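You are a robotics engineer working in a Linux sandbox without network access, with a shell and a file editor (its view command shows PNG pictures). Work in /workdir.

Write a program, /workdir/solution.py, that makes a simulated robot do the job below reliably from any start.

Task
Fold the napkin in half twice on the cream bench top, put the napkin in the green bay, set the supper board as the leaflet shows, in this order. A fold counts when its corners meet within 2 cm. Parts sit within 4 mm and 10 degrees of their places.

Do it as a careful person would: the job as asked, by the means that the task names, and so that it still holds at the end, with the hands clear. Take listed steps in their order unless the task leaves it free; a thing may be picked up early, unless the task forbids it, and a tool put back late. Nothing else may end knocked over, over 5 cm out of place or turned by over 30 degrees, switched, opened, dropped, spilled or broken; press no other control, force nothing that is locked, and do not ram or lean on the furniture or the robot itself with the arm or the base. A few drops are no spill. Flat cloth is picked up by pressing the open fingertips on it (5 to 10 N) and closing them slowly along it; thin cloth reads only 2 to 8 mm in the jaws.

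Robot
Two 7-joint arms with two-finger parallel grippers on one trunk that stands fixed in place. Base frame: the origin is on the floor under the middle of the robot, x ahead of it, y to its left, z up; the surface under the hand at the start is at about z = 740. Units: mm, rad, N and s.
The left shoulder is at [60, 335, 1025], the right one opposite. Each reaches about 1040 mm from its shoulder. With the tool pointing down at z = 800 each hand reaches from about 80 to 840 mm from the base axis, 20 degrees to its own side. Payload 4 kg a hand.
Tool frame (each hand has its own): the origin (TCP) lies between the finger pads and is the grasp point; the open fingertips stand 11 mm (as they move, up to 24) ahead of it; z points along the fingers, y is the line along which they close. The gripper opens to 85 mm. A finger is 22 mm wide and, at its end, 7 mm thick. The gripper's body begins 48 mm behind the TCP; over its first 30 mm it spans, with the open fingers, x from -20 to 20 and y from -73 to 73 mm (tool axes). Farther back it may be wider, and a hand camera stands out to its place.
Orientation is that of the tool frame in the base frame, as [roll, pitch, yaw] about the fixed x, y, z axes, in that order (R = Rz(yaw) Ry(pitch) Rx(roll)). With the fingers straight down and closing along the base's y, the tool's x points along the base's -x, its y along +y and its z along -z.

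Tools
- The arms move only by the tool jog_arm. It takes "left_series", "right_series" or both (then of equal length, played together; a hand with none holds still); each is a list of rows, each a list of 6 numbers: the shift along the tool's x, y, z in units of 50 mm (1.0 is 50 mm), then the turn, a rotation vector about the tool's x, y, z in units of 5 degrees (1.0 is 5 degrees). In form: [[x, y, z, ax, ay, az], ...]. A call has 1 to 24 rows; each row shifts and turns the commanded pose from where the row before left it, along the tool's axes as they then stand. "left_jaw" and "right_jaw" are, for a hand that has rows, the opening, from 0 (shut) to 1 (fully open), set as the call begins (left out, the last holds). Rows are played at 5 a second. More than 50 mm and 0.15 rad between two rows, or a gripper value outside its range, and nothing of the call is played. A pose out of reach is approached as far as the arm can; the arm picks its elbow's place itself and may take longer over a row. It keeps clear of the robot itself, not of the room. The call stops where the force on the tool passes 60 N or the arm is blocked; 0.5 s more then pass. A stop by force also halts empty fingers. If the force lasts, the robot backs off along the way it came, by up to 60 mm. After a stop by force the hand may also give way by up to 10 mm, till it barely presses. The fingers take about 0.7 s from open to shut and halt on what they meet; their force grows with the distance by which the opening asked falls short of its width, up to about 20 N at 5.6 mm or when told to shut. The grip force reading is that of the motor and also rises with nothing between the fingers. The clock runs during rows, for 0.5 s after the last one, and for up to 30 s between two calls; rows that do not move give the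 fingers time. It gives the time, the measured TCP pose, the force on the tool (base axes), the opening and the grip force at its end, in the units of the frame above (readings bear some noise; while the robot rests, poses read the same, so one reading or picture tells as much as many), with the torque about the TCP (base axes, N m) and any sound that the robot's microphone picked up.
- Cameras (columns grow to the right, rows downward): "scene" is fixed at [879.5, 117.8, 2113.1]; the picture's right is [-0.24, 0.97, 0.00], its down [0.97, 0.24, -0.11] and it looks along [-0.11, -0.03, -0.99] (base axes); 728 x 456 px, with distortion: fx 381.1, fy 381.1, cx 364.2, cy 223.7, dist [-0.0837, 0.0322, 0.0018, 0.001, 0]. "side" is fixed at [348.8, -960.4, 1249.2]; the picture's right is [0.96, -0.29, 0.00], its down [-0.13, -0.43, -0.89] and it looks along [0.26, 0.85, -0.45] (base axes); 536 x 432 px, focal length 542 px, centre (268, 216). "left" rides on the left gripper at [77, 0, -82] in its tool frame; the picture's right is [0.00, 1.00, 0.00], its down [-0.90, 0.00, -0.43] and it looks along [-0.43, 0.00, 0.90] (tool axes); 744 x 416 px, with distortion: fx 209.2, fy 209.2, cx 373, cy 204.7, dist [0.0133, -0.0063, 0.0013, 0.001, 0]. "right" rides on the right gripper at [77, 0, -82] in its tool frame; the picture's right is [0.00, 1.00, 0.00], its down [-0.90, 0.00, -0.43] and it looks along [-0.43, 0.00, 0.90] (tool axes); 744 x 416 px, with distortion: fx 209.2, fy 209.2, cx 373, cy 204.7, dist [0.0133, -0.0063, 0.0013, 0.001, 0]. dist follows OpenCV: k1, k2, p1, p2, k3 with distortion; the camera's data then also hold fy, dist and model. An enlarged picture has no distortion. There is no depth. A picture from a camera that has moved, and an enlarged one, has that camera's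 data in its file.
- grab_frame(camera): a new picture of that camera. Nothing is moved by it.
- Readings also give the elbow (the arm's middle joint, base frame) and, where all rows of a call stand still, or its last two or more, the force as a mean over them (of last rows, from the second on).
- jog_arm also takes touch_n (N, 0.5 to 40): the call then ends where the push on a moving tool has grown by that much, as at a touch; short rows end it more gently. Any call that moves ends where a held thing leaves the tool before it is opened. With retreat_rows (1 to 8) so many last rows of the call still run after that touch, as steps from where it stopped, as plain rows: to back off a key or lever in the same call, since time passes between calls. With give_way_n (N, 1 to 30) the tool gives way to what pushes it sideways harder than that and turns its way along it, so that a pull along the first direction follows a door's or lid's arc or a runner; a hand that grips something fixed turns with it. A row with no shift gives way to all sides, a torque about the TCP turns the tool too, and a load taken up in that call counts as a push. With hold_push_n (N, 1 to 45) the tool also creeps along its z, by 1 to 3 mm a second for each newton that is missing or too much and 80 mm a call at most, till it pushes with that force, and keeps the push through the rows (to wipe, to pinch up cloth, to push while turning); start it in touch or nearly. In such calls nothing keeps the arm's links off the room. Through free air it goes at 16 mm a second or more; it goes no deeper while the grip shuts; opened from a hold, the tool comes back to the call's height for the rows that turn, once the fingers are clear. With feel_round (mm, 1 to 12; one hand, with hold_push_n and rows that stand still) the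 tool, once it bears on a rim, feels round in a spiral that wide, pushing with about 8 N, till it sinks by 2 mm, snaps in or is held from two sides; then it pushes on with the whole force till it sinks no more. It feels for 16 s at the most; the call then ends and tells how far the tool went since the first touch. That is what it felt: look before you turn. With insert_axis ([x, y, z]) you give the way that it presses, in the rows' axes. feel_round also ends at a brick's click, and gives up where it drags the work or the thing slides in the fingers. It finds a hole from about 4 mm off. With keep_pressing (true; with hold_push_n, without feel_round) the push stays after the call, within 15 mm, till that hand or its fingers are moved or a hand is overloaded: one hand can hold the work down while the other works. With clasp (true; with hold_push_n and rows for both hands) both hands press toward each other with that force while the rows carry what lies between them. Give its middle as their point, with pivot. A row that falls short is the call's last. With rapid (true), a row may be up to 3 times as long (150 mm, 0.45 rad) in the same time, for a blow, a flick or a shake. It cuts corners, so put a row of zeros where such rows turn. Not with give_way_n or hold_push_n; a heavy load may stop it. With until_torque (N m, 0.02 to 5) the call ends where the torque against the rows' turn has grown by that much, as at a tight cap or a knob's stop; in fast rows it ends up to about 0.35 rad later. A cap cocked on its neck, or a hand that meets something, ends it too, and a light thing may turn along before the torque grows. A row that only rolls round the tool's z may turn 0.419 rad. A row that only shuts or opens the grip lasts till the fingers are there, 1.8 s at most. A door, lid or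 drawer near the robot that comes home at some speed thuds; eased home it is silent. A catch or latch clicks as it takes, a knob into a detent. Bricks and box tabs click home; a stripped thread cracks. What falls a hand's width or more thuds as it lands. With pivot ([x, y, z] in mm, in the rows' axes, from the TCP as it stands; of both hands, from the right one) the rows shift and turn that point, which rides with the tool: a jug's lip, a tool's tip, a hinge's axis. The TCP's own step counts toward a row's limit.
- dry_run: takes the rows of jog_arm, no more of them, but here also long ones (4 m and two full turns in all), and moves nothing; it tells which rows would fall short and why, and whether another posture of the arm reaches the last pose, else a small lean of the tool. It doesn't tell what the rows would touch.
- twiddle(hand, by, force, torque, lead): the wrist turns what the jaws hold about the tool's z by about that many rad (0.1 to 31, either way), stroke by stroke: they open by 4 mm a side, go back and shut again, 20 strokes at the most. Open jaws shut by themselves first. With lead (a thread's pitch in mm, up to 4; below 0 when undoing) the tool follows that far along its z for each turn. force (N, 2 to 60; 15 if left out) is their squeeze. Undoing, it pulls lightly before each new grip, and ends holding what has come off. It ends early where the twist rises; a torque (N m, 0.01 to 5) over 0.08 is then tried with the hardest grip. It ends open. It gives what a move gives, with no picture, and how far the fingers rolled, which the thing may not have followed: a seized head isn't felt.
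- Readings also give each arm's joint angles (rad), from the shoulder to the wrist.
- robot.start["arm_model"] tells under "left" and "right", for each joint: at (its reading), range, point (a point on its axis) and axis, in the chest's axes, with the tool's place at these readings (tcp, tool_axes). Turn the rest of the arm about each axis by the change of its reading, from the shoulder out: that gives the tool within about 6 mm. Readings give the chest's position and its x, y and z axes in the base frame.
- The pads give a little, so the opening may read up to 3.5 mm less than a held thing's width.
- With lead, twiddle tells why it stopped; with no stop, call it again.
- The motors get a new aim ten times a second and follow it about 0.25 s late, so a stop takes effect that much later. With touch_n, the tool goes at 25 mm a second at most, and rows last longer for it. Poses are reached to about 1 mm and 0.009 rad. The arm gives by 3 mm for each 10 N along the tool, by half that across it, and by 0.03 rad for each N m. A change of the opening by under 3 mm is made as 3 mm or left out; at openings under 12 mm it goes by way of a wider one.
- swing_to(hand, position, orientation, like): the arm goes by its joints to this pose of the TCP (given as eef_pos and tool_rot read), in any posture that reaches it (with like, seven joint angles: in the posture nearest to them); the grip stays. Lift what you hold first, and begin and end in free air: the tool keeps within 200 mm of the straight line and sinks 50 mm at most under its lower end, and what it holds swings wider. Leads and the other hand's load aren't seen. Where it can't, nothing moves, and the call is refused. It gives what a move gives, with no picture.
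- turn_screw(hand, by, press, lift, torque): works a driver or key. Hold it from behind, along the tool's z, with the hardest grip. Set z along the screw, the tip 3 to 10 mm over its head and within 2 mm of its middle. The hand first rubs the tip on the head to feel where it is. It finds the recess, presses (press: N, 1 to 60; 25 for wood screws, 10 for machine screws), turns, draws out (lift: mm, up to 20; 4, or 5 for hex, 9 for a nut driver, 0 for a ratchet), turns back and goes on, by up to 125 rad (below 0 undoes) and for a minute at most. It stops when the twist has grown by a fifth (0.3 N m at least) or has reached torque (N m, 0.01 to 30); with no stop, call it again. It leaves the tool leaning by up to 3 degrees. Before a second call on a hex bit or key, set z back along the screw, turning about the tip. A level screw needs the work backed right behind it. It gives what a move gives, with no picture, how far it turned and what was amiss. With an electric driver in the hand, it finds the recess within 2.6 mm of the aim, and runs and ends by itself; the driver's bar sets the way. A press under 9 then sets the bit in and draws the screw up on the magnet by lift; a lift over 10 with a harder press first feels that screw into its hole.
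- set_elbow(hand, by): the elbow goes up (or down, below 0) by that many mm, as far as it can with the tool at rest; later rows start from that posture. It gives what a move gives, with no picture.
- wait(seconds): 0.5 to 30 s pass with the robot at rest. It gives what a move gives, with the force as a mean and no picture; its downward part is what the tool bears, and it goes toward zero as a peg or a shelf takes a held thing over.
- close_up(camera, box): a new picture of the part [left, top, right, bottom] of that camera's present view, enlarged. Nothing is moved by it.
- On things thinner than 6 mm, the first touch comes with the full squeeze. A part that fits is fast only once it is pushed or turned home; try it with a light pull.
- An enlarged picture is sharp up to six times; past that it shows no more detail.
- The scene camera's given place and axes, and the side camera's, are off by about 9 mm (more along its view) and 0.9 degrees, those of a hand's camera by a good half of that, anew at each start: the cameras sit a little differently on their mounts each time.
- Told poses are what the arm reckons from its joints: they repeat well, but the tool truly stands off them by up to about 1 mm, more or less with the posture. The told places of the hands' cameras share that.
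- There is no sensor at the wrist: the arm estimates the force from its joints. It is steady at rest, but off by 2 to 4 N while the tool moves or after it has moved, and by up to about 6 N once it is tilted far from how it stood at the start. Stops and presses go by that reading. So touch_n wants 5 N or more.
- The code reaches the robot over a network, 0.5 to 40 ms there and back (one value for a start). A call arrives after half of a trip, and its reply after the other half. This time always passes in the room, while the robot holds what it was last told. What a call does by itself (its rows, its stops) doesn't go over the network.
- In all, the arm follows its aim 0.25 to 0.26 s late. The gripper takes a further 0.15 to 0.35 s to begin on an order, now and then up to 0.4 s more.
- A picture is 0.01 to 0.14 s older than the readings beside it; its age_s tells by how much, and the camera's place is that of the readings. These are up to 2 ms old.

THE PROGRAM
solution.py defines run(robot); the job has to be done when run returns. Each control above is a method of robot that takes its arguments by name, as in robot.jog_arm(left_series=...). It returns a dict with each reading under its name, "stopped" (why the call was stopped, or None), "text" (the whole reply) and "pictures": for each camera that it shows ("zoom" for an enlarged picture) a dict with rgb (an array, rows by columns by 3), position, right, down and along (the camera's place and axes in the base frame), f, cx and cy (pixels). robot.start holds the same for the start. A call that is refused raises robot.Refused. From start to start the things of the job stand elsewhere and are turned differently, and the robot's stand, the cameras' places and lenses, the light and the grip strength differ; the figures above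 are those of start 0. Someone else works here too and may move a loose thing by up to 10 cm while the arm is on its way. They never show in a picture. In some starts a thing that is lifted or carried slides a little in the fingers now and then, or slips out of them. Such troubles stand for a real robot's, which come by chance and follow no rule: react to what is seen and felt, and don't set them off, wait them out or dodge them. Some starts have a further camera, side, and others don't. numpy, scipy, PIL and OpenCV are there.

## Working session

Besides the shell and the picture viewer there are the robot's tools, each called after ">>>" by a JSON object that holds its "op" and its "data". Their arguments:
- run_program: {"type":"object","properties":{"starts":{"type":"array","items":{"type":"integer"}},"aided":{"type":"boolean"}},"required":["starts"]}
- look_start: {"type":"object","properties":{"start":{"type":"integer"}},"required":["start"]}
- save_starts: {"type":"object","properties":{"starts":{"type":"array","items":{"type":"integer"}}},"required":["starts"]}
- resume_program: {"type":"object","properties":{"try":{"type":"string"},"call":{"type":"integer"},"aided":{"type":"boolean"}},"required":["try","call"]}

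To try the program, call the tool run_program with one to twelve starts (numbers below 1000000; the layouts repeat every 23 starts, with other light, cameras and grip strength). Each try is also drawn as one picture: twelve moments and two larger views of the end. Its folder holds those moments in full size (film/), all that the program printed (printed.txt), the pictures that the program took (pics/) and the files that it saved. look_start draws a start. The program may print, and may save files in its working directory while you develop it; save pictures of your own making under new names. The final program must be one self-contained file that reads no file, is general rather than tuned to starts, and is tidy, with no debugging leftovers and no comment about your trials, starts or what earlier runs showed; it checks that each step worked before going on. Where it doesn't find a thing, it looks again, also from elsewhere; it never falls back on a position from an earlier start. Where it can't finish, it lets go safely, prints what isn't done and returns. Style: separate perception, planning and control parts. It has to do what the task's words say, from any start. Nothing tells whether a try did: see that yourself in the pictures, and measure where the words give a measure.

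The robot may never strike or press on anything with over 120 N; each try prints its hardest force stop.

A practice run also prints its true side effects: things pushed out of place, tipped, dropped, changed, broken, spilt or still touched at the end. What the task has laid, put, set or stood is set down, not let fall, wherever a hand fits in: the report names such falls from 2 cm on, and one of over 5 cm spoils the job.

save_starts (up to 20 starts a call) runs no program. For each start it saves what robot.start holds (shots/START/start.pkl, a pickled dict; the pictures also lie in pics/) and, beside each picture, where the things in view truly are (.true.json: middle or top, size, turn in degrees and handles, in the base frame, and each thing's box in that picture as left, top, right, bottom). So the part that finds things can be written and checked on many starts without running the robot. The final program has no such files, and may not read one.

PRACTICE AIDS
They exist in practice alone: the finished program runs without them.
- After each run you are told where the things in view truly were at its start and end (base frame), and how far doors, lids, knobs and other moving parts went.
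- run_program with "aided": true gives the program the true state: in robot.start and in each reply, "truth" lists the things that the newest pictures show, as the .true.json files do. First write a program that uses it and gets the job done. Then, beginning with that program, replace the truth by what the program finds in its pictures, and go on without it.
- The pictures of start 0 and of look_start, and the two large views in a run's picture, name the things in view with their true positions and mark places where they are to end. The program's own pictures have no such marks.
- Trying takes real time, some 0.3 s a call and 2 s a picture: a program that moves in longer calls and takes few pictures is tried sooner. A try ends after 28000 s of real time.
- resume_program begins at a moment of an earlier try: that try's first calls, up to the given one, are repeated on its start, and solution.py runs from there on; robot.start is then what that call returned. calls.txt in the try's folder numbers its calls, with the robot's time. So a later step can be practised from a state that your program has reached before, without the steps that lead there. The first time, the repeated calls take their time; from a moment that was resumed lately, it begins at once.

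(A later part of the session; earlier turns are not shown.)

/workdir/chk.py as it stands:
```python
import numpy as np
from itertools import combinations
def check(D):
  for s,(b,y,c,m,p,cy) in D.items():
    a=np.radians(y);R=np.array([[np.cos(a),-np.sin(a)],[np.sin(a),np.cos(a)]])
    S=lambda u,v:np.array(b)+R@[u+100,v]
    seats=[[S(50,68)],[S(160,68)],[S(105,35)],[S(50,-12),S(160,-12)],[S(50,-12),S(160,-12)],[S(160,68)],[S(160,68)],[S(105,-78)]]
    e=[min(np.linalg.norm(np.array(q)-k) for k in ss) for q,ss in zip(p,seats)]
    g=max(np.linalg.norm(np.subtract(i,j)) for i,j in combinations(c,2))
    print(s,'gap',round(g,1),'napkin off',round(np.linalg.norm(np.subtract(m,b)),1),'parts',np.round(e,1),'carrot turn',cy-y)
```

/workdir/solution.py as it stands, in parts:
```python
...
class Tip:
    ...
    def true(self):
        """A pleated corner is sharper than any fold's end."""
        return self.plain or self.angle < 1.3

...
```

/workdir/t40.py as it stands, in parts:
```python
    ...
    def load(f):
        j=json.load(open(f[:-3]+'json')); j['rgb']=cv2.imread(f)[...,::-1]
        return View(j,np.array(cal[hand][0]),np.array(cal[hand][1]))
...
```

>>> {"op": "run_program", "data": {"starts": [189,190,191,192,193,194,195,196,197,198,199]}}

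```text
start 189: the program ran to its end; ended at 840 s after 585 calls; force stops 0; side effects: none; picture: runs/129_start189/film.png
truly, at the start (base frame, mm): napkin middle [753.0, -354.0, 755.0], its own corners [[804.0, -353.0, 741.0], [780.0, -435.0, 741.0], [687.0, -448.0, 741.0], [738.0, -213.0, 742.0]], 36% lying open; cream bench top top [651.0, -608.0, 740.0], turned -135.0 degrees; green bay top [523.0, -580.0, 752.0], turned -135.0 degrees; milk bottle middle [167.0, -833.0, 786.0], turned 16.0 degrees; candle holder middle [401.0, -449.0, 757.0], turned -133.0 degrees; clementine middle [351.0, -497.0, 760.0], turned -149.0 degrees; mince pie middle [269.0, -593.0, 751.0], turned -19.0 degrees; mince pie middle [109.0, -776.0, 751.0], turned 119.0 degrees; candle middle [243.0, -671.0, 766.0], turned 54.0 degrees; candle ring middle [484.0, -370.0, 744.0], turned 135.0 degrees; carrot middle [304.0, -891.0, 749.0], turned -49.0 degrees; candle rest middle [152.0, -704.0, 748.0], turned -135.0 degrees; supper board middle [453.0, -651.0, 753.0], turned -135.0 degrees
truly, at the end (base frame, mm): napkin middle [522.0, -572.0, 756.0], its own corners [[528.0, -465.0, 754.0], [528.0, -464.0, 753.0], [524.0, -463.0, 753.0], [531.0, -467.0, 758.0]], 25% lying open; cream bench top top [651.0, -608.0, 740.0], turned -135.0 degrees; green bay top [523.0, -580.0, 752.0], turned -135.0 degrees; milk bottle middle [465.0, -735.0, 798.0], turned 49.0 degrees; candle holder middle [387.0, -812.0, 769.0], turned -178.0 degrees; clementine middle [403.0, -750.0, 772.0], turned 165.0 degrees; mince pie middle [330.0, -755.0, 763.0], turned 8.0 degrees; mince pie middle [409.0, -678.0, 763.0], turned 80.0 degrees; candle middle [387.0, -813.0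, 796.0], turned 58.0 degrees; candle ring middle [387.0, -813.0, 790.0], turned 105.0 degrees; carrot middle [322.0, -669.0, 761.0], turned -135.0 degrees; supper board middle [453.0, -651.0, 753.0], turned -135.0 degrees; candle rest middle [152.0, -704.0, 748.0], turned -135.0 degrees

start 190: the program ran to its end; ended at 799 s after 535 calls; force stops 0; side effects: none; picture: runs/129_start190/film.png
truly, at the start (base frame, mm): napkin middle [654.0, 384.0, 755.0], its own corners [[666.0, 423.0, 741.0], [736.0, 400.0, 748.0], [720.0, 277.0, 742.0], [533.0, 435.0, 741.0]], 34% lying open; cream bench top top [840.0, 130.0, 740.0], turned -90.0 degrees; green bay top [730.0, 60.0, 752.0], turned -90.0 degrees; milk bottle middle [773.0, -344.0, 786.0], turned 29.0 degrees; candle holder middle [575.0, 221.0, 757.0], turned -179.0 degrees; clementine middle [559.0, -67.0, 760.0], turned -16.0 degrees; mince pie middle [558.0, -204.0, 751.0], turned 167.0 degrees; mince pie middle [630.0, -401.0, 751.0], turned -57.0 degrees; candle middle [594.0, -136.0, 766.0], turned -63.0 degrees; candle ring middle [549.0, 19.0, 744.0], turned 142.0 degrees; carrot middle [648.0, -315.0, 749.0], turned -11.0 degrees; candle rest middle [555.0, -290.0, 748.0], turned -90.0 degrees; supper board middle [730.0, -40.0, 753.0], turned -90.0 degrees
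truly, at the end (base frame, mm): napkin middle [724.0, 69.0, 754.0], its own corners [[644.0, 138.0, 756.0], [647.0, 142.0, 757.0], [645.0, 142.0, 753.0], [646.0, 145.0, 754.0]], 26% lying open; cream bench top top [840.0, 130.0, 740.0], turned -90.0 degrees; green bay top [730.0, 60.0, 752.0], turned -90.0 degrees; milk bottle middle [797.0, -91.0, 798.0], turned 46.0 degrees; candle holder middle [798.0, -200.0, 769.0], turned 115.0 degrees; clementine middle [765.0, -145.0, 772.0], turned -22.0 degrees; mince pie middle [718.0, -200.0, 763.0], turned -162.0 degrees; mince pie middle [718.0, -91.0, 763.0], turned 56.0 degrees; candle middle [798.0, -200.0, 796.0], turned -69.0 degrees; candle ring middle [797.0, -200.0, 790.0], turned 90.0 degrees; carrot middle [652.0, -145.0, 761.0], turned -90.0 degrees

start 191: the program ran to its end; ended at 738 s after 509 calls; force stops 0; side effects: none; picture: runs/129_start191/film.png
truly, at the start (base frame, mm): napkin middle [649.0, 192.0, 755.0], its own corners [[659.0, 237.0, 741.0], [735.0, 202.0, 746.0], [721.0, 75.0, 745.0], [511.0, 228.0, 741.0]], 37% lying open; cream bench top top [840.0, -70.0, 740.0], turned -90.0 degrees; green bay top [730.0, -140.0, 752.0], turned -90.0 degrees; milk bottle middle [568.0, -401.0, 786.0], turned -45.0 degrees; candle holder middle [524.0, -99.0, 757.0], turned -80.0 degrees; clementine middle [558.0, -193.0, 760.0], turned 37.0 degrees; mince pie middle [568.0, -293.0, 751.0], turned -105.0 degrees; mince pie middle [590.0, -588.0, 751.0], turned 111.0 degrees; candle middle [855.0, -500.0, 766.0], turned 33.0 degrees; candle ring middle [570.0, -35.0, 744.0], turned -85.0 degrees; carrot middle [712.0, -516.0, 749.0], turned -10.0 degrees; candle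 rest middle [555.0, -490.0, 748.0], turned -90.0 degrees; supper board middle [730.0, -240.0, 753.0], turned -90.0 degrees
truly, at the end (base frame, mm): napkin middle [722.0, -134.0, 754.0], its own corners [[646.0, -62.0, 756.0], [649.0, -60.0, 757.0], [644.0, -59.0, 753.0], [644.0, -59.0, 755.0]], 25% lying open; cream bench top top [840.0, -70.0, 740.0], turned -90.0 degrees; green bay top [730.0, -140.0, 752.0], turned -90.0 degrees; milk bottle middle [797.0, -291.0, 798.0], turned -33.0 degrees; candle holder middle [797.0, -400.0, 769.0], turned -126.0 degrees; clementine middle [765.0, -345.0, 772.0], turned 19.0 degrees; mince pie middle [718.0, -400.0, 763.0], turned -89.0 degrees; mince pie middle [718.0, -289.0, 763.0], turned 54.0 degrees; candle middle [797.0, -400.0, 796.0], turned 34.0 degrees; candle ring middle [796.0, -400.0, 790.0], turned -153.0 degrees; carrot middle [652.0, -345.0, 761.0], turned -90.0 degrees; candle rest middle [555.0, -490.0, 748.0], turned -90.0 degrees

start 192: the program ran to its end; ended at 750 s after 519 calls; force stops 0; side effects: none; picture: runs/129_start192/film.png
truly, at the start (base frame, mm): napkin middle [660.0, 403.0, 755.0], its own corners [[689.0, 443.0, 741.0], [745.0, 377.0, 743.0], [669.0, 308.0, 741.0], [543.0, 480.0, 741.0]], 37% lying open; cream bench top top [840.0, 130.0, 740.0], turned -90.0 degrees; green bay top [730.0, 60.0, 752.0], turned -90.0 degrees; milk bottle middle [545.0, -205.0, 786.0], turned 152.0 degrees; candle holder middle [557.0, 162.0, 757.0], turned -35.0 degrees; clementine middle [516.0, -15.0, 760.0], turned 139.0 degrees; mince pie middle [545.0, -128.0, 751.0], turned -96.0 degrees; mince pie middle [637.0, -373.0, 751.0], turned 87.0 degrees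; candle middle [595.0, 33.0, 766.0], turned 41.0 degrees; candle ring middle [528.0, 69.0, 744.0], turned 59.0 degrees; carrot middle [674.0, -282.0, 749.0], turned -3.0 degrees; candle rest middle [555.0, -290.0, 748.0], turned -90.0 degrees; supper board middle [730.0, -40.0, 753.0], turned -90.0 degrees
truly, at the end (base frame, mm): napkin middle [725.0, 68.0, 755.0], its own corners [[645.0, 141.0, 753.0], [649.0, 142.0, 760.0], [649.0, 143.0, 753.0], [649.0, 143.0, 754.0]], 27% lying open; cream bench top top [840.0, 130.0, 740.0], turned -90.0 degrees; green bay top [730.0, 60.0, 752.0], turned -90.0 degrees; milk bottle middle [798.0, -91.0, 798.0], turned 152.0 degrees; candle holder middle [798.0, -201.0, 769.0], turned -94.0 degrees; clementine middle [765.0, -145.0, 772.0], turned 121.0 degrees; mince pie middle [717.0, -200.0, 763.0], turned -163.0 degrees; mince pie middle [718.0, -91.0, 763.0], turned -161.0 degrees; candle middle [798.0, -202.0, 796.0], turned 29.0 degrees; candle ring middle [798.0, -202.0, 790.0], turned 27.0 degrees; carrot middle [652.0, -145.0, 761.0], turned -90.0 degrees

start 193: the program ran to its end; ended at 775 s after 549 calls; force stops 0; side effects: none; picture: runs/129_start193/film.png
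truly, at the start (base frame, mm): napkin middle [692.0, 393.0, 757.0], its own corners [[718.0, 434.0, 741.0], [776.0, 372.0, 752.0], [712.0, 326.0, 741.0], [578.0, 474.0, 741.0]], 32% lying open; cream bench top top [840.0, 130.0, 740.0], turned -90.0 degrees; green bay top [730.0, 60.0, 752.0], turned -90.0 degrees; milk bottle middle [576.0, -398.0, 786.0], turned -138.0 degrees; candle holder middle [544.0, 67.0, 757.0], turned -37.0 degrees; clementine middle [568.0, -17.0, 760.0], turned -148.0 degrees; mince pie middle [576.0, -121.0, 751.0], turned 172.0 degrees; mince pie middle [695.0, -391.0, 751.0], turned -126.0 degrees; candle middle [843.0, -342.0, 766.0], turned 44.0 degrees; candle ring middle [605.0, 215.0, 744.0], turned 100.0 degrees; carrot middle [681.0, -294.0, 749.0], turned 10.0 degrees; candle rest middle [555.0, -290.0, 748.0], turned -90.0 degrees; supper board middle [730.0, -40.0, 753.0], turned -90.0 degrees
truly, at the end (base frame, mm): napkin middle [723.0, 68.0, 754.0], its own corners [[643.0, 139.0, 756.0], [647.0, 142.0, 756.0], [647.0, 145.0, 753.0], [647.0, 144.0, 754.0]], 26% lying open; cream bench top top [840.0, 130.0, 740.0], turned -90.0 degrees; green bay top [730.0, 60.0, 752.0], turned -90.0 degrees; milk bottle middle [797.0, -91.0, 798.0], turned -114.0 degrees; candle holder middle [797.0, -200.0, 769.0], turned -97.0 degrees; clementine middle [765.0, -145.0, 772.0], turned -161.0 degrees; mince pie middle [717.0, -201.0, 763.0], turned -162.0 degrees; mince pie middle [718.0, -90.0, 763.0], turned -16.0 degrees; candle middle [797.0, -200.0, 796.0], turned 56.0 degrees; candle ring middle [797.0, -199.0, 790.0], turned 92.0 degrees; carrot middle [652.0, -146.0, 761.0], turned -90.0 degrees

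start 194: the program ran to its end; ended at 773 s after 510 calls; force stops 0; side effects: none; picture: runs/129_start194/film.png
truly, at the start (base frame, mm): napkin middle [674.0, 239.0, 755.0], its own corners [[711.0, 274.0, 741.0], [757.0, 208.0, 752.0], [683.0, 139.0, 741.0], [564.0, 319.0, 741.0]], 35% lying open; cream bench top top [840.0, 30.0, 740.0], turned -90.0 degrees; green bay top [762.0, -252.0, 752.0], turned 93.0 degrees; milk bottle middle [644.0, -483.0, 786.0], turned -134.0 degrees; candle holder middle [562.0, -15.0, 757.0], turned -120.0 degrees; clementine middle [575.0, -113.0, 760.0], turned -84.0 degrees; mince pie middle [586.0, -213.0, 751.0], turned -72.0 degrees; mince pie middle [574.0, -307.0, 751.0], turned -66.0 degrees; candle middle [839.0, -455.0, 766.0], turned 6.0 degrees; candle ring middle [534.0, 66.0, 744.0], turned 114.0 degrees; carrot middle [667.0, -416.0, 749.0], turned -1.0 degrees; candle rest middle [555.0, -390.0, 748.0], turned -90.0 degrees; supper board middle [756.0, -152.0, 753.0], turned 93.0 degrees
truly, at the end (base frame, mm): napkin middle [754.0, -243.0, 755.0], its own corners [[673.0, -177.0, 756.0], [674.0, -177.0, 759.0], [674.0, -169.0, 753.0], [669.0, -174.0, 754.0]], 26% lying open; cream bench top top [840.0, 30.0, 740.0], turned -90.0 degrees; green bay top [762.0, -252.0, 752.0], turned 93.0 degrees; milk bottle middle [686.0, -106.0, 798.0], turned -100.0 degrees; candle holder middle [678.0, 3.0, 769.0], turned -108.0 degrees; clementine middle [715.0, -49.0, 772.0], turned -87.0 degrees; mince pie middle [758.0, 8.0, 763.0], turned -51.0 degrees; mince pie middle [765.0, -101.0, 763.0], turned -53.0 degrees; candle middle [678.0, 3.0, 796.0], turned 37.0 degrees; candle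 ring middle [677.0, 3.0, 790.0], turned 96.0 degrees; carrot middle [831.0, -42.0, 762.0], turned 96.0 degrees

start 195: the program ran to its end; ended at 805 s after 536 calls; force stops 0; side effects: none; picture: runs/129_start195/film.png
truly, at the start (base frame, mm): napkin middle [694.0, 276.0, 755.0], its own corners [[724.0, 315.0, 741.0], [779.0, 255.0, 745.0], [718.0, 152.0, 743.0], [599.0, 364.0, 741.0]], 33% lying open; cream bench top top [840.0, 30.0, 740.0], turned -90.0 degrees; green bay top [730.0, -40.0, 752.0], turned -90.0 degrees; milk bottle middle [604.0, -476.0, 786.0], turned 127.0 degrees; candle holder middle [582.0, -57.0, 757.0], turned 175.0 degrees; clementine middle [544.0, -134.0, 760.0], turned -94.0 degrees; mince pie middle [569.0, -215.0, 751.0], turned 65.0 degrees; mince pie middle [552.0, -315.0, 751.0], turned 88.0 degrees; candle middle [772.0, -388.0, 766.0], turned 94.0 degrees; candle ring middle [560.0, 22.0, 744.0], turned 45.0 degrees; carrot middle [710.0, -460.0, 749.0], turned 9.0 degrees; candle rest middle [555.0, -390.0, 748.0], turned -90.0 degrees; supper board middle [730.0, -140.0, 753.0], turned -90.0 degrees
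truly, at the end (base frame, mm): napkin middle [724.0, -33.0, 754.0], its own corners [[645.0, 39.0, 754.0], [647.0, 41.0, 760.0], [648.0, 44.0, 753.0], [648.0, 44.0, 754.0]], 26% lying open; cream bench top top [840.0, 30.0, 740.0], turned -90.0 degrees; green bay top [730.0, -40.0, 752.0], turned -90.0 degrees; milk bottle middle [798.0, -191.0, 798.0], turned 148.0 degrees; candle holder middle [798.0, -300.0, 769.0], turned 125.0 degrees; clementine middle [765.0, -245.0, 772.0], turned -112.0 degrees; mince pie middle [718.0, -300.0, 763.0], turned 54.0 degrees; mince pie middle [719.0, -190.0, 763.0], turned -161.0 degrees; candle middle [797.0, -300.0, 796.0], turned 105.0 degrees; candle ring middle [797.0, -300.0, 790.0], turned 27.0 degrees; carrot middle [651.0, -245.0, 761.0], turned -89.0 degrees

start 196: the program ran to its end; ended at 768 s after 535 calls; force stops 0; side effects: none; picture: runs/129_start196/film.png
truly, at the start (base frame, mm): napkin middle [661.0, 313.0, 756.0], its own corners [[699.0, 333.0, 741.0], [721.0, 259.0, 745.0], [661.0, 201.0, 741.0], [578.0, 415.0, 741.0]], 32% lying open; cream bench top top [840.0, 30.0, 740.0], turned -90.0 degrees; green bay top [730.0, -40.0, 752.0], turned -90.0 degrees; milk bottle middle [887.0, -368.0, 786.0], turned 152.0 degrees; candle holder middle [542.0, -38.0, 757.0], turned 69.0 degrees; clementine middle [566.0, -192.0, 760.0], turned -112.0 degrees; mince pie middle [614.0, -462.0, 751.0], turned 16.0 degrees; mince pie middle [557.0, -276.0, 751.0], turned -27.0 degrees; candle middle [800.0, -379.0, 766.0], turned -31.0 degrees; candle ring middle [537.0, 49.0, 744.0], turned 36.0 degrees; carrot middle [656.0, -388.0, 749.0], turned 1.0 degrees; candle rest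 middle [555.0, -390.0, 748.0], turned -90.0 degrees; supper board middle [730.0, -140.0, 753.0], turned -90.0 degrees
truly, at the end (base frame, mm): napkin middle [725.0, -31.0, 755.0], its own corners [[644.0, 42.0, 753.0], [648.0, 44.0, 759.0], [649.0, 42.0, 753.0], [649.0, 43.0, 753.0]], 26% lying open; cream bench top top [840.0, 30.0, 740.0], turned -90.0 degrees; green bay top [730.0, -40.0, 752.0], turned -90.0 degrees; milk bottle middle [798.0, -190.0, 798.0], turned 164.0 degrees; candle holder middle [797.0, -301.0, 769.0], turned 22.0 degrees; clementine middle [764.0, -245.0, 772.0], turned -124.0 degrees; mince pie middle [717.0, -189.0, 763.0], turned -18.0 degrees; mince pie middle [718.0, -300.0, 763.0], turned -17.0 degrees; candle middle [797.0, -301.0, 796.0], turned -20.0 degrees; candle ring middle [796.0, -300.0, 790.0], turned 28.0 degrees; carrot middle [652.0, -244.0, 761.0], turned -90.0 degrees

start 197: the program ran to its end; ended at 790 s after 539 calls; force stops 0; side effects: none; picture: runs/129_start197/film.png
truly, at the start (base frame, mm): napkin middle [662.0, 179.0, 755.0], its own corners [[688.0, 211.0, 741.0], [744.0, 184.0, 755.0], [686.0, 71.0, 741.0], [555.0, 270.0, 741.0]], 36% lying open; cream bench top top [840.0, -20.0, 740.0], turned -90.0 degrees; green bay top [730.0, -90.0, 752.0], turned -90.0 degrees; milk bottle middle [762.0, -494.0, 786.0], turned 173.0 degrees; candle holder middle [526.0, -106.0, 757.0], turned 55.0 degrees; clementine middle [568.0, -190.0, 760.0], turned 46.0 degrees; mince pie middle [555.0, -358.0, 751.0], turned 1.0 degrees; mince pie middle [650.0, -544.0, 751.0], turned 27.0 degrees; candle middle [574.0, -266.0, 766.0], turned 143.0 degrees; candle ring middle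 [516.0, 31.0, 744.0], turned 169.0 degrees; carrot middle [649.0, -446.0, 749.0], turned -3.0 degrees; candle rest middle [555.0, -440.0, 748.0], turned -90.0 degrees; supper board middle [730.0, -190.0, 753.0], turned -90.0 degrees
truly, at the end (base frame, mm): napkin middle [723.0, -98.0, 754.0], its own corners [[657.0, -177.0, 757.0], [653.0, -175.0, 757.0], [645.0, -175.0, 754.0], [645.0, -174.0, 755.0]], 26% lying open; cream bench top top [840.0, -20.0, 740.0], turned -90.0 degrees; green bay top [730.0, -90.0, 752.0], turned -90.0 degrees; milk bottle middle [798.0, -240.0, 798.0], turned -168.0 degrees; candle holder middle [798.0, -350.0, 769.0], turned 16.0 degrees; clementine middle [765.0, -295.0, 772.0], turned 15.0 degrees; mince pie middle [718.0, -350.0, 763.0], turned -18.0 degrees; mince pie middle [718.0, -240.0, 763.0], turned -18.0 degrees; candle middle [798.0, -350.0, 796.0], turned 136.0 degrees; candle ring middle [798.0, -349.0, 790.0], turned 148.0 degrees; carrot middle [652.0, -295.0, 761.0], turned -90.0 degrees; candle rest middle [555.0, -440.0, 748.0], turned -90.0 degrees

start 198: the program ran to its end; ended at 771 s after 535 calls; force stops 0; side effects: none; picture: runs/129_start198/film.png
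truly, at the start (base frame, mm): napkin middle [694.0, 251.0, 756.0], its own corners [[720.0, 286.0, 741.0], [774.0, 223.0, 747.0], [716.0, 141.0, 741.0], [591.0, 336.0, 741.0]], 36% lying open; cream bench top top [840.0, 30.0, 740.0], turned -90.0 degrees; green bay top [730.0, -40.0, 752.0], turned -90.0 degrees; milk bottle middle [871.0, -485.0, 786.0], turned -128.0 degrees; candle holder middle [554.0, -31.0, 757.0], turned -26.0 degrees; clementine middle [560.0, -184.0, 760.0], turned -33.0 degrees; mince pie middle [750.0, -488.0, 751.0], turned 84.0 degrees; mince pie middle [547.0, -307.0, 751.0], turned 68.0 degrees; candle middle [859.0, -392.0, 766.0], turned 101.0 degrees; candle ring middle [519.0, 95.0, 744.0], turned -33.0 degrees; carrot middle [756.0, -383.0, 749.0], turned -1.0 degrees; candle rest middle [555.0, -390.0, 748.0], turned -90.0 degrees; supper board middle [730.0, -140.0, 753.0], turned -90.0 degrees
truly, at the end (base frame, mm): napkin middle [723.0, -32.0, 754.0], its own corners [[643.0, 38.0, 754.0], [648.0, 41.0, 757.0], [646.0, 46.0, 753.0], [646.0, 45.0, 754.0]], 27% lying open; cream bench top top [840.0, 30.0, 740.0], turned -90.0 degrees; green bay top [730.0, -40.0, 752.0], turned -90.0 degrees; milk bottle middle [798.0, -190.0, 798.0], turned -104.0 degrees; candle holder middle [797.0, -300.0, 769.0], turned -47.0 degrees; clementine middle [764.0, -245.0, 772.0], turned -44.0 degrees; mince pie middle [718.0, -190.0, 763.0], turned 54.0 degrees; mince pie middle [717.0, -300.0, 763.0], turned 54.0 degrees; candle middle [797.0, -300.0, 796.0], turned 101.0 degrees; candle ring middle [798.0, -300.0, 790.0], turned -88.0 degrees; carrot middle [651.0, -245.0, 761.0], turned -90.0 degrees

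start 199: the program ran to its end; ended at 987 s after 594 calls; force stops 0; side effects: none; picture: runs/129_start199/film.png
truly, at the start (base frame, mm): napkin middle [678.0, 380.0, 755.0], its own corners [[689.0, 426.0, 741.0], [766.0, 390.0, 741.0], [739.0, 265.0, 741.0], [550.0, 437.0, 741.0]], 35% lying open; cream bench top top [840.0, 130.0, 740.0], turned -90.0 degrees; green bay top [739.0, -119.0, 752.0], turned 85.0 degrees; milk bottle middle [865.0, -383.0, 786.0], turned -39.0 degrees; candle holder middle [581.0, 87.0, 757.0], turned -80.0 degrees; clementine middle [540.0, -89.0, 760.0], turned -168.0 degrees; mince pie middle [696.0, -371.0, 751.0], turned 137.0 degrees; mince pie middle [575.0, -176.0, 751.0], turned -79.0 degrees; candle middle [511.0, -29.0, 766.0], turned -147.0 degrees; candle ring middle [562.0, 232.0, 744.0], turned -71.0 degrees; carrot middle [727.0, -264.0, 749.0], turned 0.0 degrees; candle rest middle [555.0, -290.0, 748.0], turned -90.0 degrees
truly, at the end (base frame, mm): napkin middle [733.0, -111.0, 755.0], its own corners [[665.0, -27.0, 753.0], [667.0, -30.0, 756.0], [665.0, -31.0, 755.0], [660.0, -33.0, 754.0]], 26% lying open; cream bench top top [840.0, 130.0, 740.0], turned -90.0 degrees; green bay top [739.0, -119.0, 752.0], turned 85.0 degrees; milk bottle middle [685.0, 37.0, 798.0], turned -1.0 degrees; candle holder middle [694.0, 146.0, 769.0], turned -79.0 degrees; clementine middle [723.0, 89.0, 772.0], turned -149.0 degrees; mince pie middle [764.0, 29.0, 763.0], turned -132.0 degrees; mince pie middle [775.0, 140.0, 763.0], turned -60.0 degrees; candle middle [694.0, 146.0, 796.0], turned -130.0 degrees; candle ring middle [694.0, 146.0, 790.0], turned -97.0 degrees; carrot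 middle [838.0, 79.0, 762.0], turned 88.0 degrees
```

```bash
cd /workdir && for s in 189 190 191 192 193 194 195 196 197 198 199; do echo "$s: $(wc -c < runs/129_start$s/printed.txt) $(cat runs/129_start$s/printed.txt | head -5)"; done
cat > c129.py <<'E'
from chk import check
check({
189:((523,-580),-135,[[528,-465],[528,-464],[524,-463],[531,-467]],(522,-572),[(465,-735),(387,-812),(403,-750),(330,-755),(409,-678),(387,-813),(387,-813),(322,-669)],-135),
190:((730,60),-90,[[644,138],[647,142],[645,142],[646,145]],(724,69),[(797,-91),(798,-200),(765,-145),(718,-200),(718,-91),(798,-200),(797,-200),(652,-145)],-90),
191:((730,-140),-90,[[646,-62],[649,-60],[644,-59],[644,-59]],(722,-134),[(797,-291),(797,-400),(765,-345),(718,-400),(718,-289),(797,-400),(796,-400),(652,-345)],-90),
192:((730,60),-90,[[645,141],[649,142],[649,143],[649,143]],(725,68),[(798,-91),(798,-201),(765,-145),(717,-200),(718,-91),(798,-202),(798,-202),(652,-145)],-90),
193:((730,60),-90,[[643,139],[647,142],[647,145],[647,144]],(723,68),[(797,-91),(797,-200),(765,-145),(717,-201),(718,-90),(797,-200),(797,-199),(652,-146)],-90),
194:((762,-252),93,[[673,-177],[674,-177],[674,-169],[669,-174]],(754,-243),[(686,-106),(678,3),(715,-49),(758,8),(765,-101),(678,3),(677,3),(831,-42)],96),
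195:((730,-40),-90,[[645,39],[647,41],[648,44],[648,44]],(724,-33),[(798,-191),(798,-300),(765,-245),(718,-300),(719,-190),(797,-300),(797,-300),(651,-245)],-89),
196:((730,-40),-90,[[644,42],[648,44],[649,42],[649,43]],(725,-31),[(798,-190),(797,-301),(764,-245),(717,-189),(718,-300),(797,-301),(796,-300),(652,-244)],-90),
197:((730,-90),-90,[[657,-177],[653,-175],[645,-175],[645,-174]],(723,-98),[(798,-240),(798,-350),(765,-295),(718,-350),(718,-240),(798,-350),(798,-349),(652,-295)],-90),
198:((730,-40),-90,[[643,38],[648,41],[646,46],[646,45]],(723,-32),[(798,-190),(797,-300),(764,-245),(718,-190),(717,-300),(797,-300),(798,-300),(651,-245)],-90),
199:((739,-119),85,[[665,-27],[667,-30],[665,-31],[660,-33]],(733,-111),[(685,37),(694,146),(723,89),(764,29),(775,140),(694,146),(694,146),(838,79)],88),
})
E
python3 c129.py; cmp solution.py sol_128.py && echo same; head -5 runs/129_start199/calls.txt; grep -il -E "thud|left the|slip" runs/12[89]_start*/calls.txt
```

```text
189: 0 
190: 0 
191: 0 
192: 0 
193: 0 
194: 0 
195: 0 
196: 0 
197: 0 
198: 0 
199: 0 
189 gap 8.1 napkin off 8.1 parts [0.9 0.2 0.4 0.8 0.7 1.1 1.1 1.2] carrot turn 0
190 gap 7.3 napkin off 10.8 parts [1.4 0.  0.  0.  1.  0.  1.  0. ] carrot turn 0
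191 gap 5.1 napkin off 10.0 parts [1.4 1.  0.  0.  1.  1.  2.  0. ] carrot turn 0
192 gap 4.5 napkin off 9.4 parts [1. 1. 0. 1. 1. 2. 2. 0.] carrot turn 0
193 gap 7.2 napkin off 10.6 parts [1.4 1.  0.  1.4 0.  1.  1.4 1. ] carrot turn 0
194 gap 8.1 napkin off 12.0 parts [0.3 2.7 1.3 2.4 1.3 2.7 3.7 2.2] carrot turn 3
195 gap 5.8 napkin off 9.2 parts [1. 0. 0. 0. 1. 1. 1. 1.] carrot turn 1
196 gap 5.1 napkin off 10.3 parts [0.  1.4 1.  1.4 0.  1.4 2.  1. ] carrot turn 0
197 gap 12.4 napkin off 10.6 parts [0. 0. 0. 0. 0. 0. 1. 0.] carrot turn 0
198 gap 8.5 napkin off 10.6 parts [0. 1. 1. 0. 1. 1. 0. 1.] carrot turn 0
199 gap 7.8 napkin off 10.0 parts [0.9 0.1 1.2 0.4 1.7 0.1 0.1 3.5] carrot turn 3
same
1 5.4 s jog_arm
2 6.7 s jog_arm
3 12.3 s jog_arm
4 13.6 s jog_arm
5 13.6 s close_up
```

View /workdir/runs/129_start199/film.png

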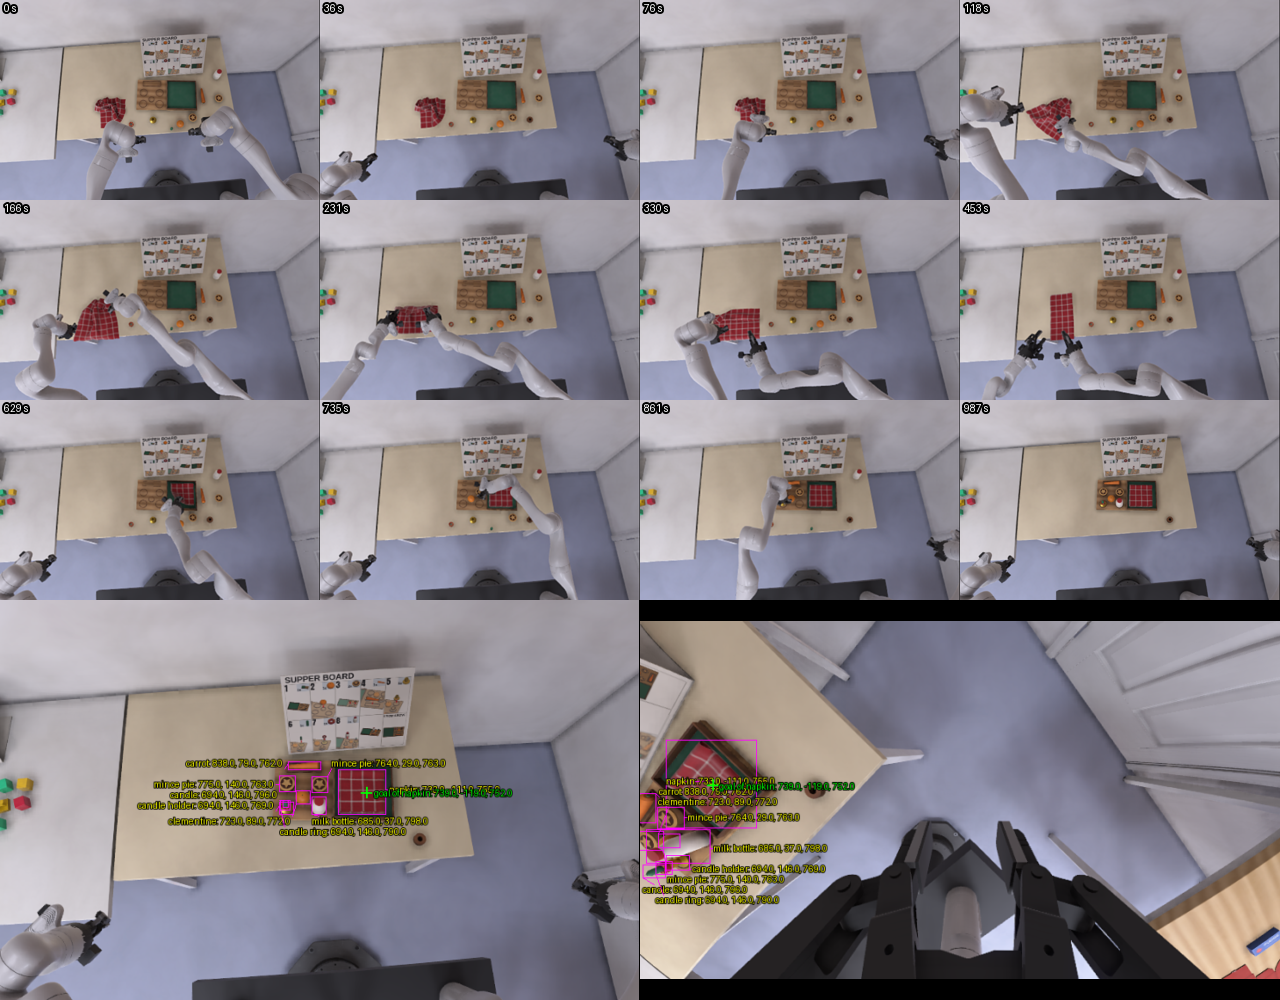

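View /workdir/runs/129_start189/film.png

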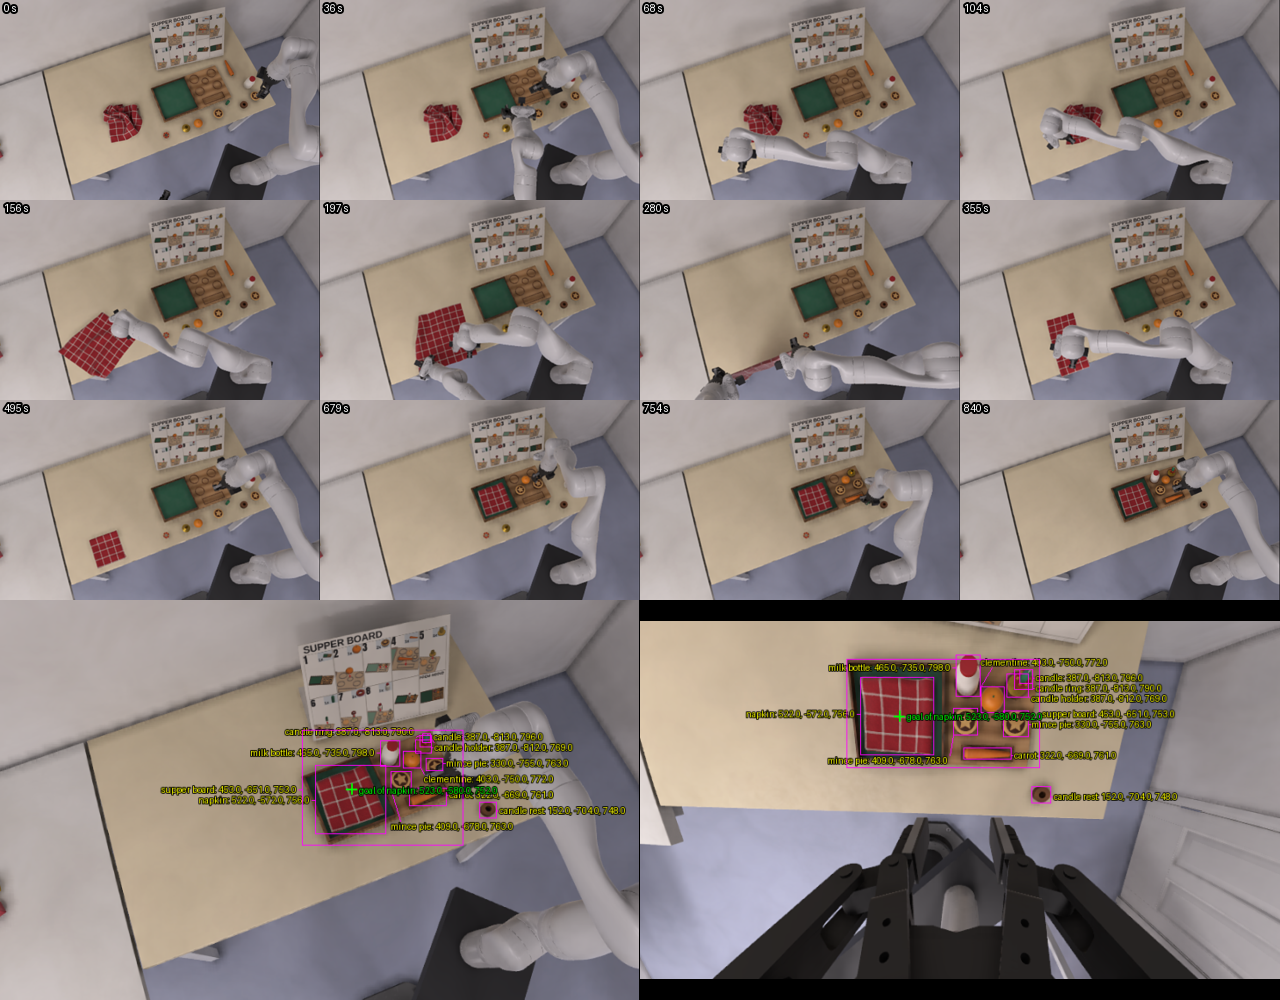

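```bash
cd /workdir && ls runs/129_start199 runs/129_start199/film | head -40; ls runs/129_start199/pics | tail -20; tail -75 runs/129_start199/calls.txt | awk '{printf "%s:%s:%s ", $1,$2,$4} END{print ""}'; grep -n -i "carrot" solution.py | head -60
```

```text
runs/129_start199:
calls.txt
film
film.png
pics
printed.txt
solution.py

runs/129_start199/film:
00_0s.png
01_36s.png
02_76s.png
03_118s.png
04_166s.png
05_231s.png
06_330s.png
07_453s.png
08_629s.png
09_735s.png
10_861s.png
11_987s.png
637_zoom.json
637_zoom.png
638_zoom.json
638_zoom.png
642_zoom.json
642_zoom.png
643_zoom.json
643_zoom.png
644_zoom.json
644_zoom.png
645_zoom.json
645_zoom.png
646_zoom.json
646_zoom.png
647_zoom.json
647_zoom.png
648_zoom.json
648_zoom.png
649_zoom.json
649_zoom.png
520:907.4:jog_arm 521:908.1:jog_arm 522:908.2:close_up 523:909.7:jog_arm 524:911.5:jog_arm 525:912.4:jog_arm 526:912.4:close_up 527:913.4:jog_arm 528:914.1:jog_arm 529:914.2:close_up 530:916.9:jog_arm 531:917.6:jog_arm 532:917.7:close_up 533:918.5:jog_arm 534:919.2:jog_arm 535:919.2:close_up 536:919.3:close_up 537:920.0:jog_arm 538:920.8:jog_arm 539:921.5:jog_arm 540:926.2:jog_arm 541:927.0:jog_arm 542:928.7:jog_arm 543:929.6:jog_arm 544:931.0:jog_arm 545:931.7:jog_arm 546:931.7:close_up 547:931.8:close_up 548:936.9:jog_arm 549:940.4:jog_arm 550:941.1:jog_arm 551:941.2:close_up 552:941.3:close_up 553:942.0:jog_arm 554:943.0:jog_arm 555:943.7:jog_arm 556:943.7:close_up 557:945.7:jog_arm 558:947.4:jog_arm 559:948.4:jog_arm 560:948.4:close_up 561:949.5:jog_arm 562:950.2:jog_arm 563:950.3:close_up 564:956.0:jog_arm 565:957.5:jog_arm 566:958.2:jog_arm 567:958.2:close_up 568:959.1:jog_arm 569:959.8:jog_arm 570:959.8:close_up 571:960.0:close_up 572:960.7:jog_arm 573:961.5:jog_arm 574:962.2:jog_arm 575:964.7:jog_arm 576:965.5:jog_arm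 577:967.2:jog_arm 578:968.1:jog_arm 579:969.5:jog_arm 580:970.2:jog_arm 581:970.2:close_up 582:970.3:close_up 583:976.0:jog_arm 584:980.5:jog_arm 585:982.0:jog_arm 586:982.0:close_up 587:982.0:close_up 588:982.1:close_up 589:982.2:close_up 590:982.2:close_up 591:982.3:close_up 592:982.4:close_up 593:982.5:close_up 594:986.6:jog_arm 
151:# The board's x runs from the bay to the seats, its y away from the carrot's slot.
186:def carrot_points():
187:    """The carrot on its side, pointing along x, about the middle of its length."""
197:CARROT = Kind("carrot", "orange", (carrot_points(),), 13, 26, 21, 4, period=2 * np.pi)
209:KINDS = (CLEMENTINE, PIE, CARROT, HOLDER, CANDLE, RING, BOTTLE, REST)
229:           Step(CARROT, (105, -78, DECK), play=0),
258:    return kind.pieces[0][::6] if kind is CARROT else lathe(((kind.radius, 0),), 12)
630:    return np.eye(6)[[0, 1, 5] if kind is CARROT or toppled else [0, 1]]
636:    return shifts if kind in (CLEMENTINE, CARROT) else np.vstack([shifts, np.r_[0, 0, 0, tool.R[:, 1]]])
672:    """A resting carrot shifted to where its colour ends, since its long sides fit anywhere along it."""
673:    if part is None or part.kind is not CARROT:
676:    fits = [fit_blob(view, CARROT, part.pose, blob, lengthwise)[::-1] for blob in blobs(view, CARROT)]
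708:            if kind is CARROT:
1084:    if kind is CARROT:
1127:    if kind is CARROT:
1131:    lowest = pose.out(gripper_points(kind.grip_width + SPARE * (kind is CARROT))[:12])[:, 2].min()
1132:    if kind is CARROT:
1154:    if kind is CARROT:
1174:            turns = [0.0] if kind is CARROT else np.radians(np.arange(0, 360, 6))
2275:        if still.support < (0.85 if kind is CARROT else 0.7) * now.support:
2283:        if kind is CARROT:      # its slot leaves the fingers no room to open
2296:        return tool.moved(-12 * across[2] * flat(across)) if hold.step.kind is CARROT else tool
```

>>> {"op": "save_starts", "data": {"starts": [194,199]}}

```text
shots/194: start.pkl, pics/000_scene.true.json, pics/000_right.true.json, pics/000_left.true.json, pics/000_side.true.json
shots/199: start.pkl, pics/000_scene.true.json, pics/000_right.true.json, pics/000_left.true.json, pics/000_side.true.json
```

```bash
cd /workdir && python3 - <<'E'
import json,glob
for s in (194,199):
    for f in sorted(glob.glob(f'shots/{s}/pics/*.true.json')):
        d=json.load(open(f))
        L=d if isinstance(d,list) else d.get('things',d)
        for t in L:
            if isinstance(t,dict) and any(k in json.dumps(t) for k in ('bay','board')): print(s,f.split('/')[-1],t)
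E
python3 - <<'E'
from PIL import Image
import glob
for s in (194,199):
    fs=sorted(glob.glob(f'/workdir/runs/129_start{s}/pics/*_zoom.png'))[-8:]
    ims=[Image.open(f).convert('RGB').resize((320,320)) for f in fs]
    W=Image.new('RGB',(1280,640))
    for i,im in enumerate(ims): W.paste(im,(320*(i%4),320*(i//4)))
    W.save(f'/workdir/end_{s}.png')
E
sed -n 2255,2340p solution.py
```

```text
194 000_left.true.json {'name': 'green bay', 'top': [762.0, -252.0, 752.0], 'size': [194.0, 194.0], 'yaw': 93.0}
194 000_left.true.json {'name': 'supper board', 'centre': [756.0, -152.0, 753.0], 'size': [410.0, 216.0, 26.0], 'yaw': 93.0, 'tilt': 0, 'foot_top_z': [740.0, 766.0], 'box': [81, 225, 308, 315]}
194 000_right.true.json {'name': 'green bay', 'top': [762.0, -252.0, 752.0], 'size': [194.0, 194.0], 'yaw': 93.0}
194 000_right.true.json {'name': 'supper board', 'centre': [756.0, -152.0, 753.0], 'size': [410.0, 216.0, 26.0], 'yaw': 93.0, 'tilt': 0, 'foot_top_z': [740.0, 766.0], 'box': [290, 228, 512, 321]}
194 000_scene.true.json {'name': 'green bay', 'top': [762.0, -252.0, 752.0], 'size': [194.0, 194.0], 'yaw': 93.0}
194 000_scene.true.json {'name': 'supper board', 'centre': [756.0, -152.0, 753.0], 'size': [410.0, 216.0, 26.0], 'yaw': 93.0, 'tilt': 0, 'foot_top_z': [740.0, 766.0], 'box': [242, 180, 365, 245]}
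194 000_side.true.json {'name': 'green bay', 'top': [762.0, -252.0, 752.0], 'size': [194.0, 194.0], 'yaw': 93.0}
194 000_side.true.json {'name': 'supper board', 'centre': [756.0, -152.0, 753.0], 'size': [410.0, 216.0, 26.0], 'yaw': 93.0, 'tilt': 0, 'foot_top_z': [740.0, 766.0], 'box': [273, 204, 376, 270]}
199 000_left.true.json {'name': 'green bay', 'top': [739.0, -119.0, 752.0], 'size': [194.0, 194.0], 'yaw': 85.0}
199 000_right.true.json {'name': 'green bay', 'top': [739.0, -119.0, 752.0], 'size': [194.0, 194.0], 'yaw': 85.0}
199 000_scene.true.json {'name': 'green bay', 'top': [739.0, -119.0, 752.0], 'size': [194.0, 194.0], 'yaw': 85.0}
199 000_side.true.json {'name': 'green bay', 'top': [739.0, -119.0, 752.0], 'size': [194.0, 194.0], 'yaw': 85.0}
        if rested is None:
            return None
        seen = fit_outlines(view, shape, rested.pose, sliding_motions(kind, tool))
        return Hold(step, plan, shape, tool.inverse() @ rested.pose, tool.inverse() @ seen.pose)

    def still_held(self, hold):
        """Looks at the part in the hand, and takes in how far it has slid."""
        rig, hand, kind = self.rig, hold.plan.hand, hold.step.kind
        rig.pause([hand])
        if kind is not PIE and rig.width(hand) < closing_steps(kind)[-1] + 3:
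            return False
        tool = rig.pose(hand)
        before = Part(hold.shape, tool @ hold.seen)
        view = rig.look(hand, surround(before, 16))
        motions = sliding_motions(kind, tool)
        now = track_part(view, before, motions)
        if now is None:
            return kind is not PIE
        still = fit_outlines(view, hold.shape, before.pose, motions[1:2], (1.5, 1.0))
        slide = tool.inverse() @ now.pose @ hold.seen.inverse()
        if still.support < (0.85 if kind is CARROT else 0.7) * now.support:
            hold.pose, hold.seen = slide @ hold.pose, slide @ hold.seen
        return True

    def let_go(self, hand, kind):
        """Eases off, so that the fingers drag nothing as they open, and draws back."""
        rig = self.rig
        rig.move(hand, rig.pose(hand).raised(1.5))
        if kind is CARROT:      # its slot leaves the fingers no room to open
            rig.grip([hand], rig.width(hand) + 4.3)
            across = rig.pose(hand).R[:, 1]
            rig.move(hand, rig.pose(hand).moved(14 * unit(UP - across[2] * across)), step=4)
        rig.grip([hand], kind.grip_width + SPARE)
        rig.move(hand, rig.pose(hand).raised(HOVER), step=20)
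        rig.pause([hand])

    def target(self, hold):
        """The tool's pose with the held part in its seat; a little short of it if the part will roll off a lower finger."""
        seat = self.seat_pose(hold.step)
        tool = Pose(seat.p, spin(seat.yaw + hold.plan.seat_turn)) @ hold.pose.inverse()
        across = tool.R[:, 1]
        return tool.moved(-12 * across[2] * flat(across)) if hold.step.kind is CARROT else tool

    def carry(self, hold):
        """Takes a part, as low as is clear, to just over its seat. Returns whether it is still held."""
        rig, hand, step = self.rig, hold.plan.hand, hold.step
        rig.move(hand, rig.pose(hand).raised(10), step=5)
        for _ in range(4):
            if not self.still_held(hold):
                return False
            start, end = rig.pose(hand), self.target(hold).raised(step.sink + 14)
            load = np.vstack([gripper_points(step.kind.grip_width), hold.pose.out(footprint(step.kind))])
            way = plan_carry(rig.arms[hand], self.world(), [start, *rig.way(hand, end)], load)
            if not rig.move(hand, *way, step=30):
                break
        return self.still_held(hold)

    def lower(self, hold):
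        """Lowers a part into its seat, trying a little to each side if it meets the rim."""
        rig, hand, step = self.rig, hold.plan.hand, hold.step
        for x, y in ((0, 0), (0, 0), (1, 0), (-1, 0), (0, 1), (0, -1), (2, 0), (-2, 0), (0, 0)):
            if (x, y) == (0, 0):
                rig.move(hand, self.target(hold).raised(step.sink + 14), step=10)
                if not self.still_held(hold):
                    return
                if step in LEAFLET:
                    self.follow_board(hand, step)
            target = self.target(hold)
            target = target.moved(step.play * flat(target.R @ [x, y, 0]))
            tips = target.out(gripper_points(step.kind.grip_width))[:, 2].min() - TOP
            depth = min(5.0, tips - 0.6 - (DECK + RIM) * (step in LEAFLET))     # the fingers stay over the rims
            rig.settle(hand, target.raised(step.sink + 4), step=12)
            rig.touch(hand, target.raised(-depth), depth + 2, step=1.5 if step.sink < 10 else 2.5)
            if rig.pose(hand).p[2] - target.p[2] < max(2.8, step.sink / 3) or not step.play:
                return
            rig.move(hand, rig.pose(hand).raised(3))
        rig.touch(hand, self.target(hold), 0)

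    def is_seated(self, step, part, near, degrees):
        seat = step.pose(self.place.board)
        turn = wrap(part.pose.yaw - seat.yaw, step.kind.period) if step.kind.period else 0.0
        return norm(part.pose.p - seat.p) < max(near, 3.5 * step.stacked) and abs(turn) < np.radians(degrees)

    def put(self, hold, step):
        """Carries a held part to where it goes next and sets it down. Returns it as it then lies, if it is there."""
        hand = hold.plan.hand
```

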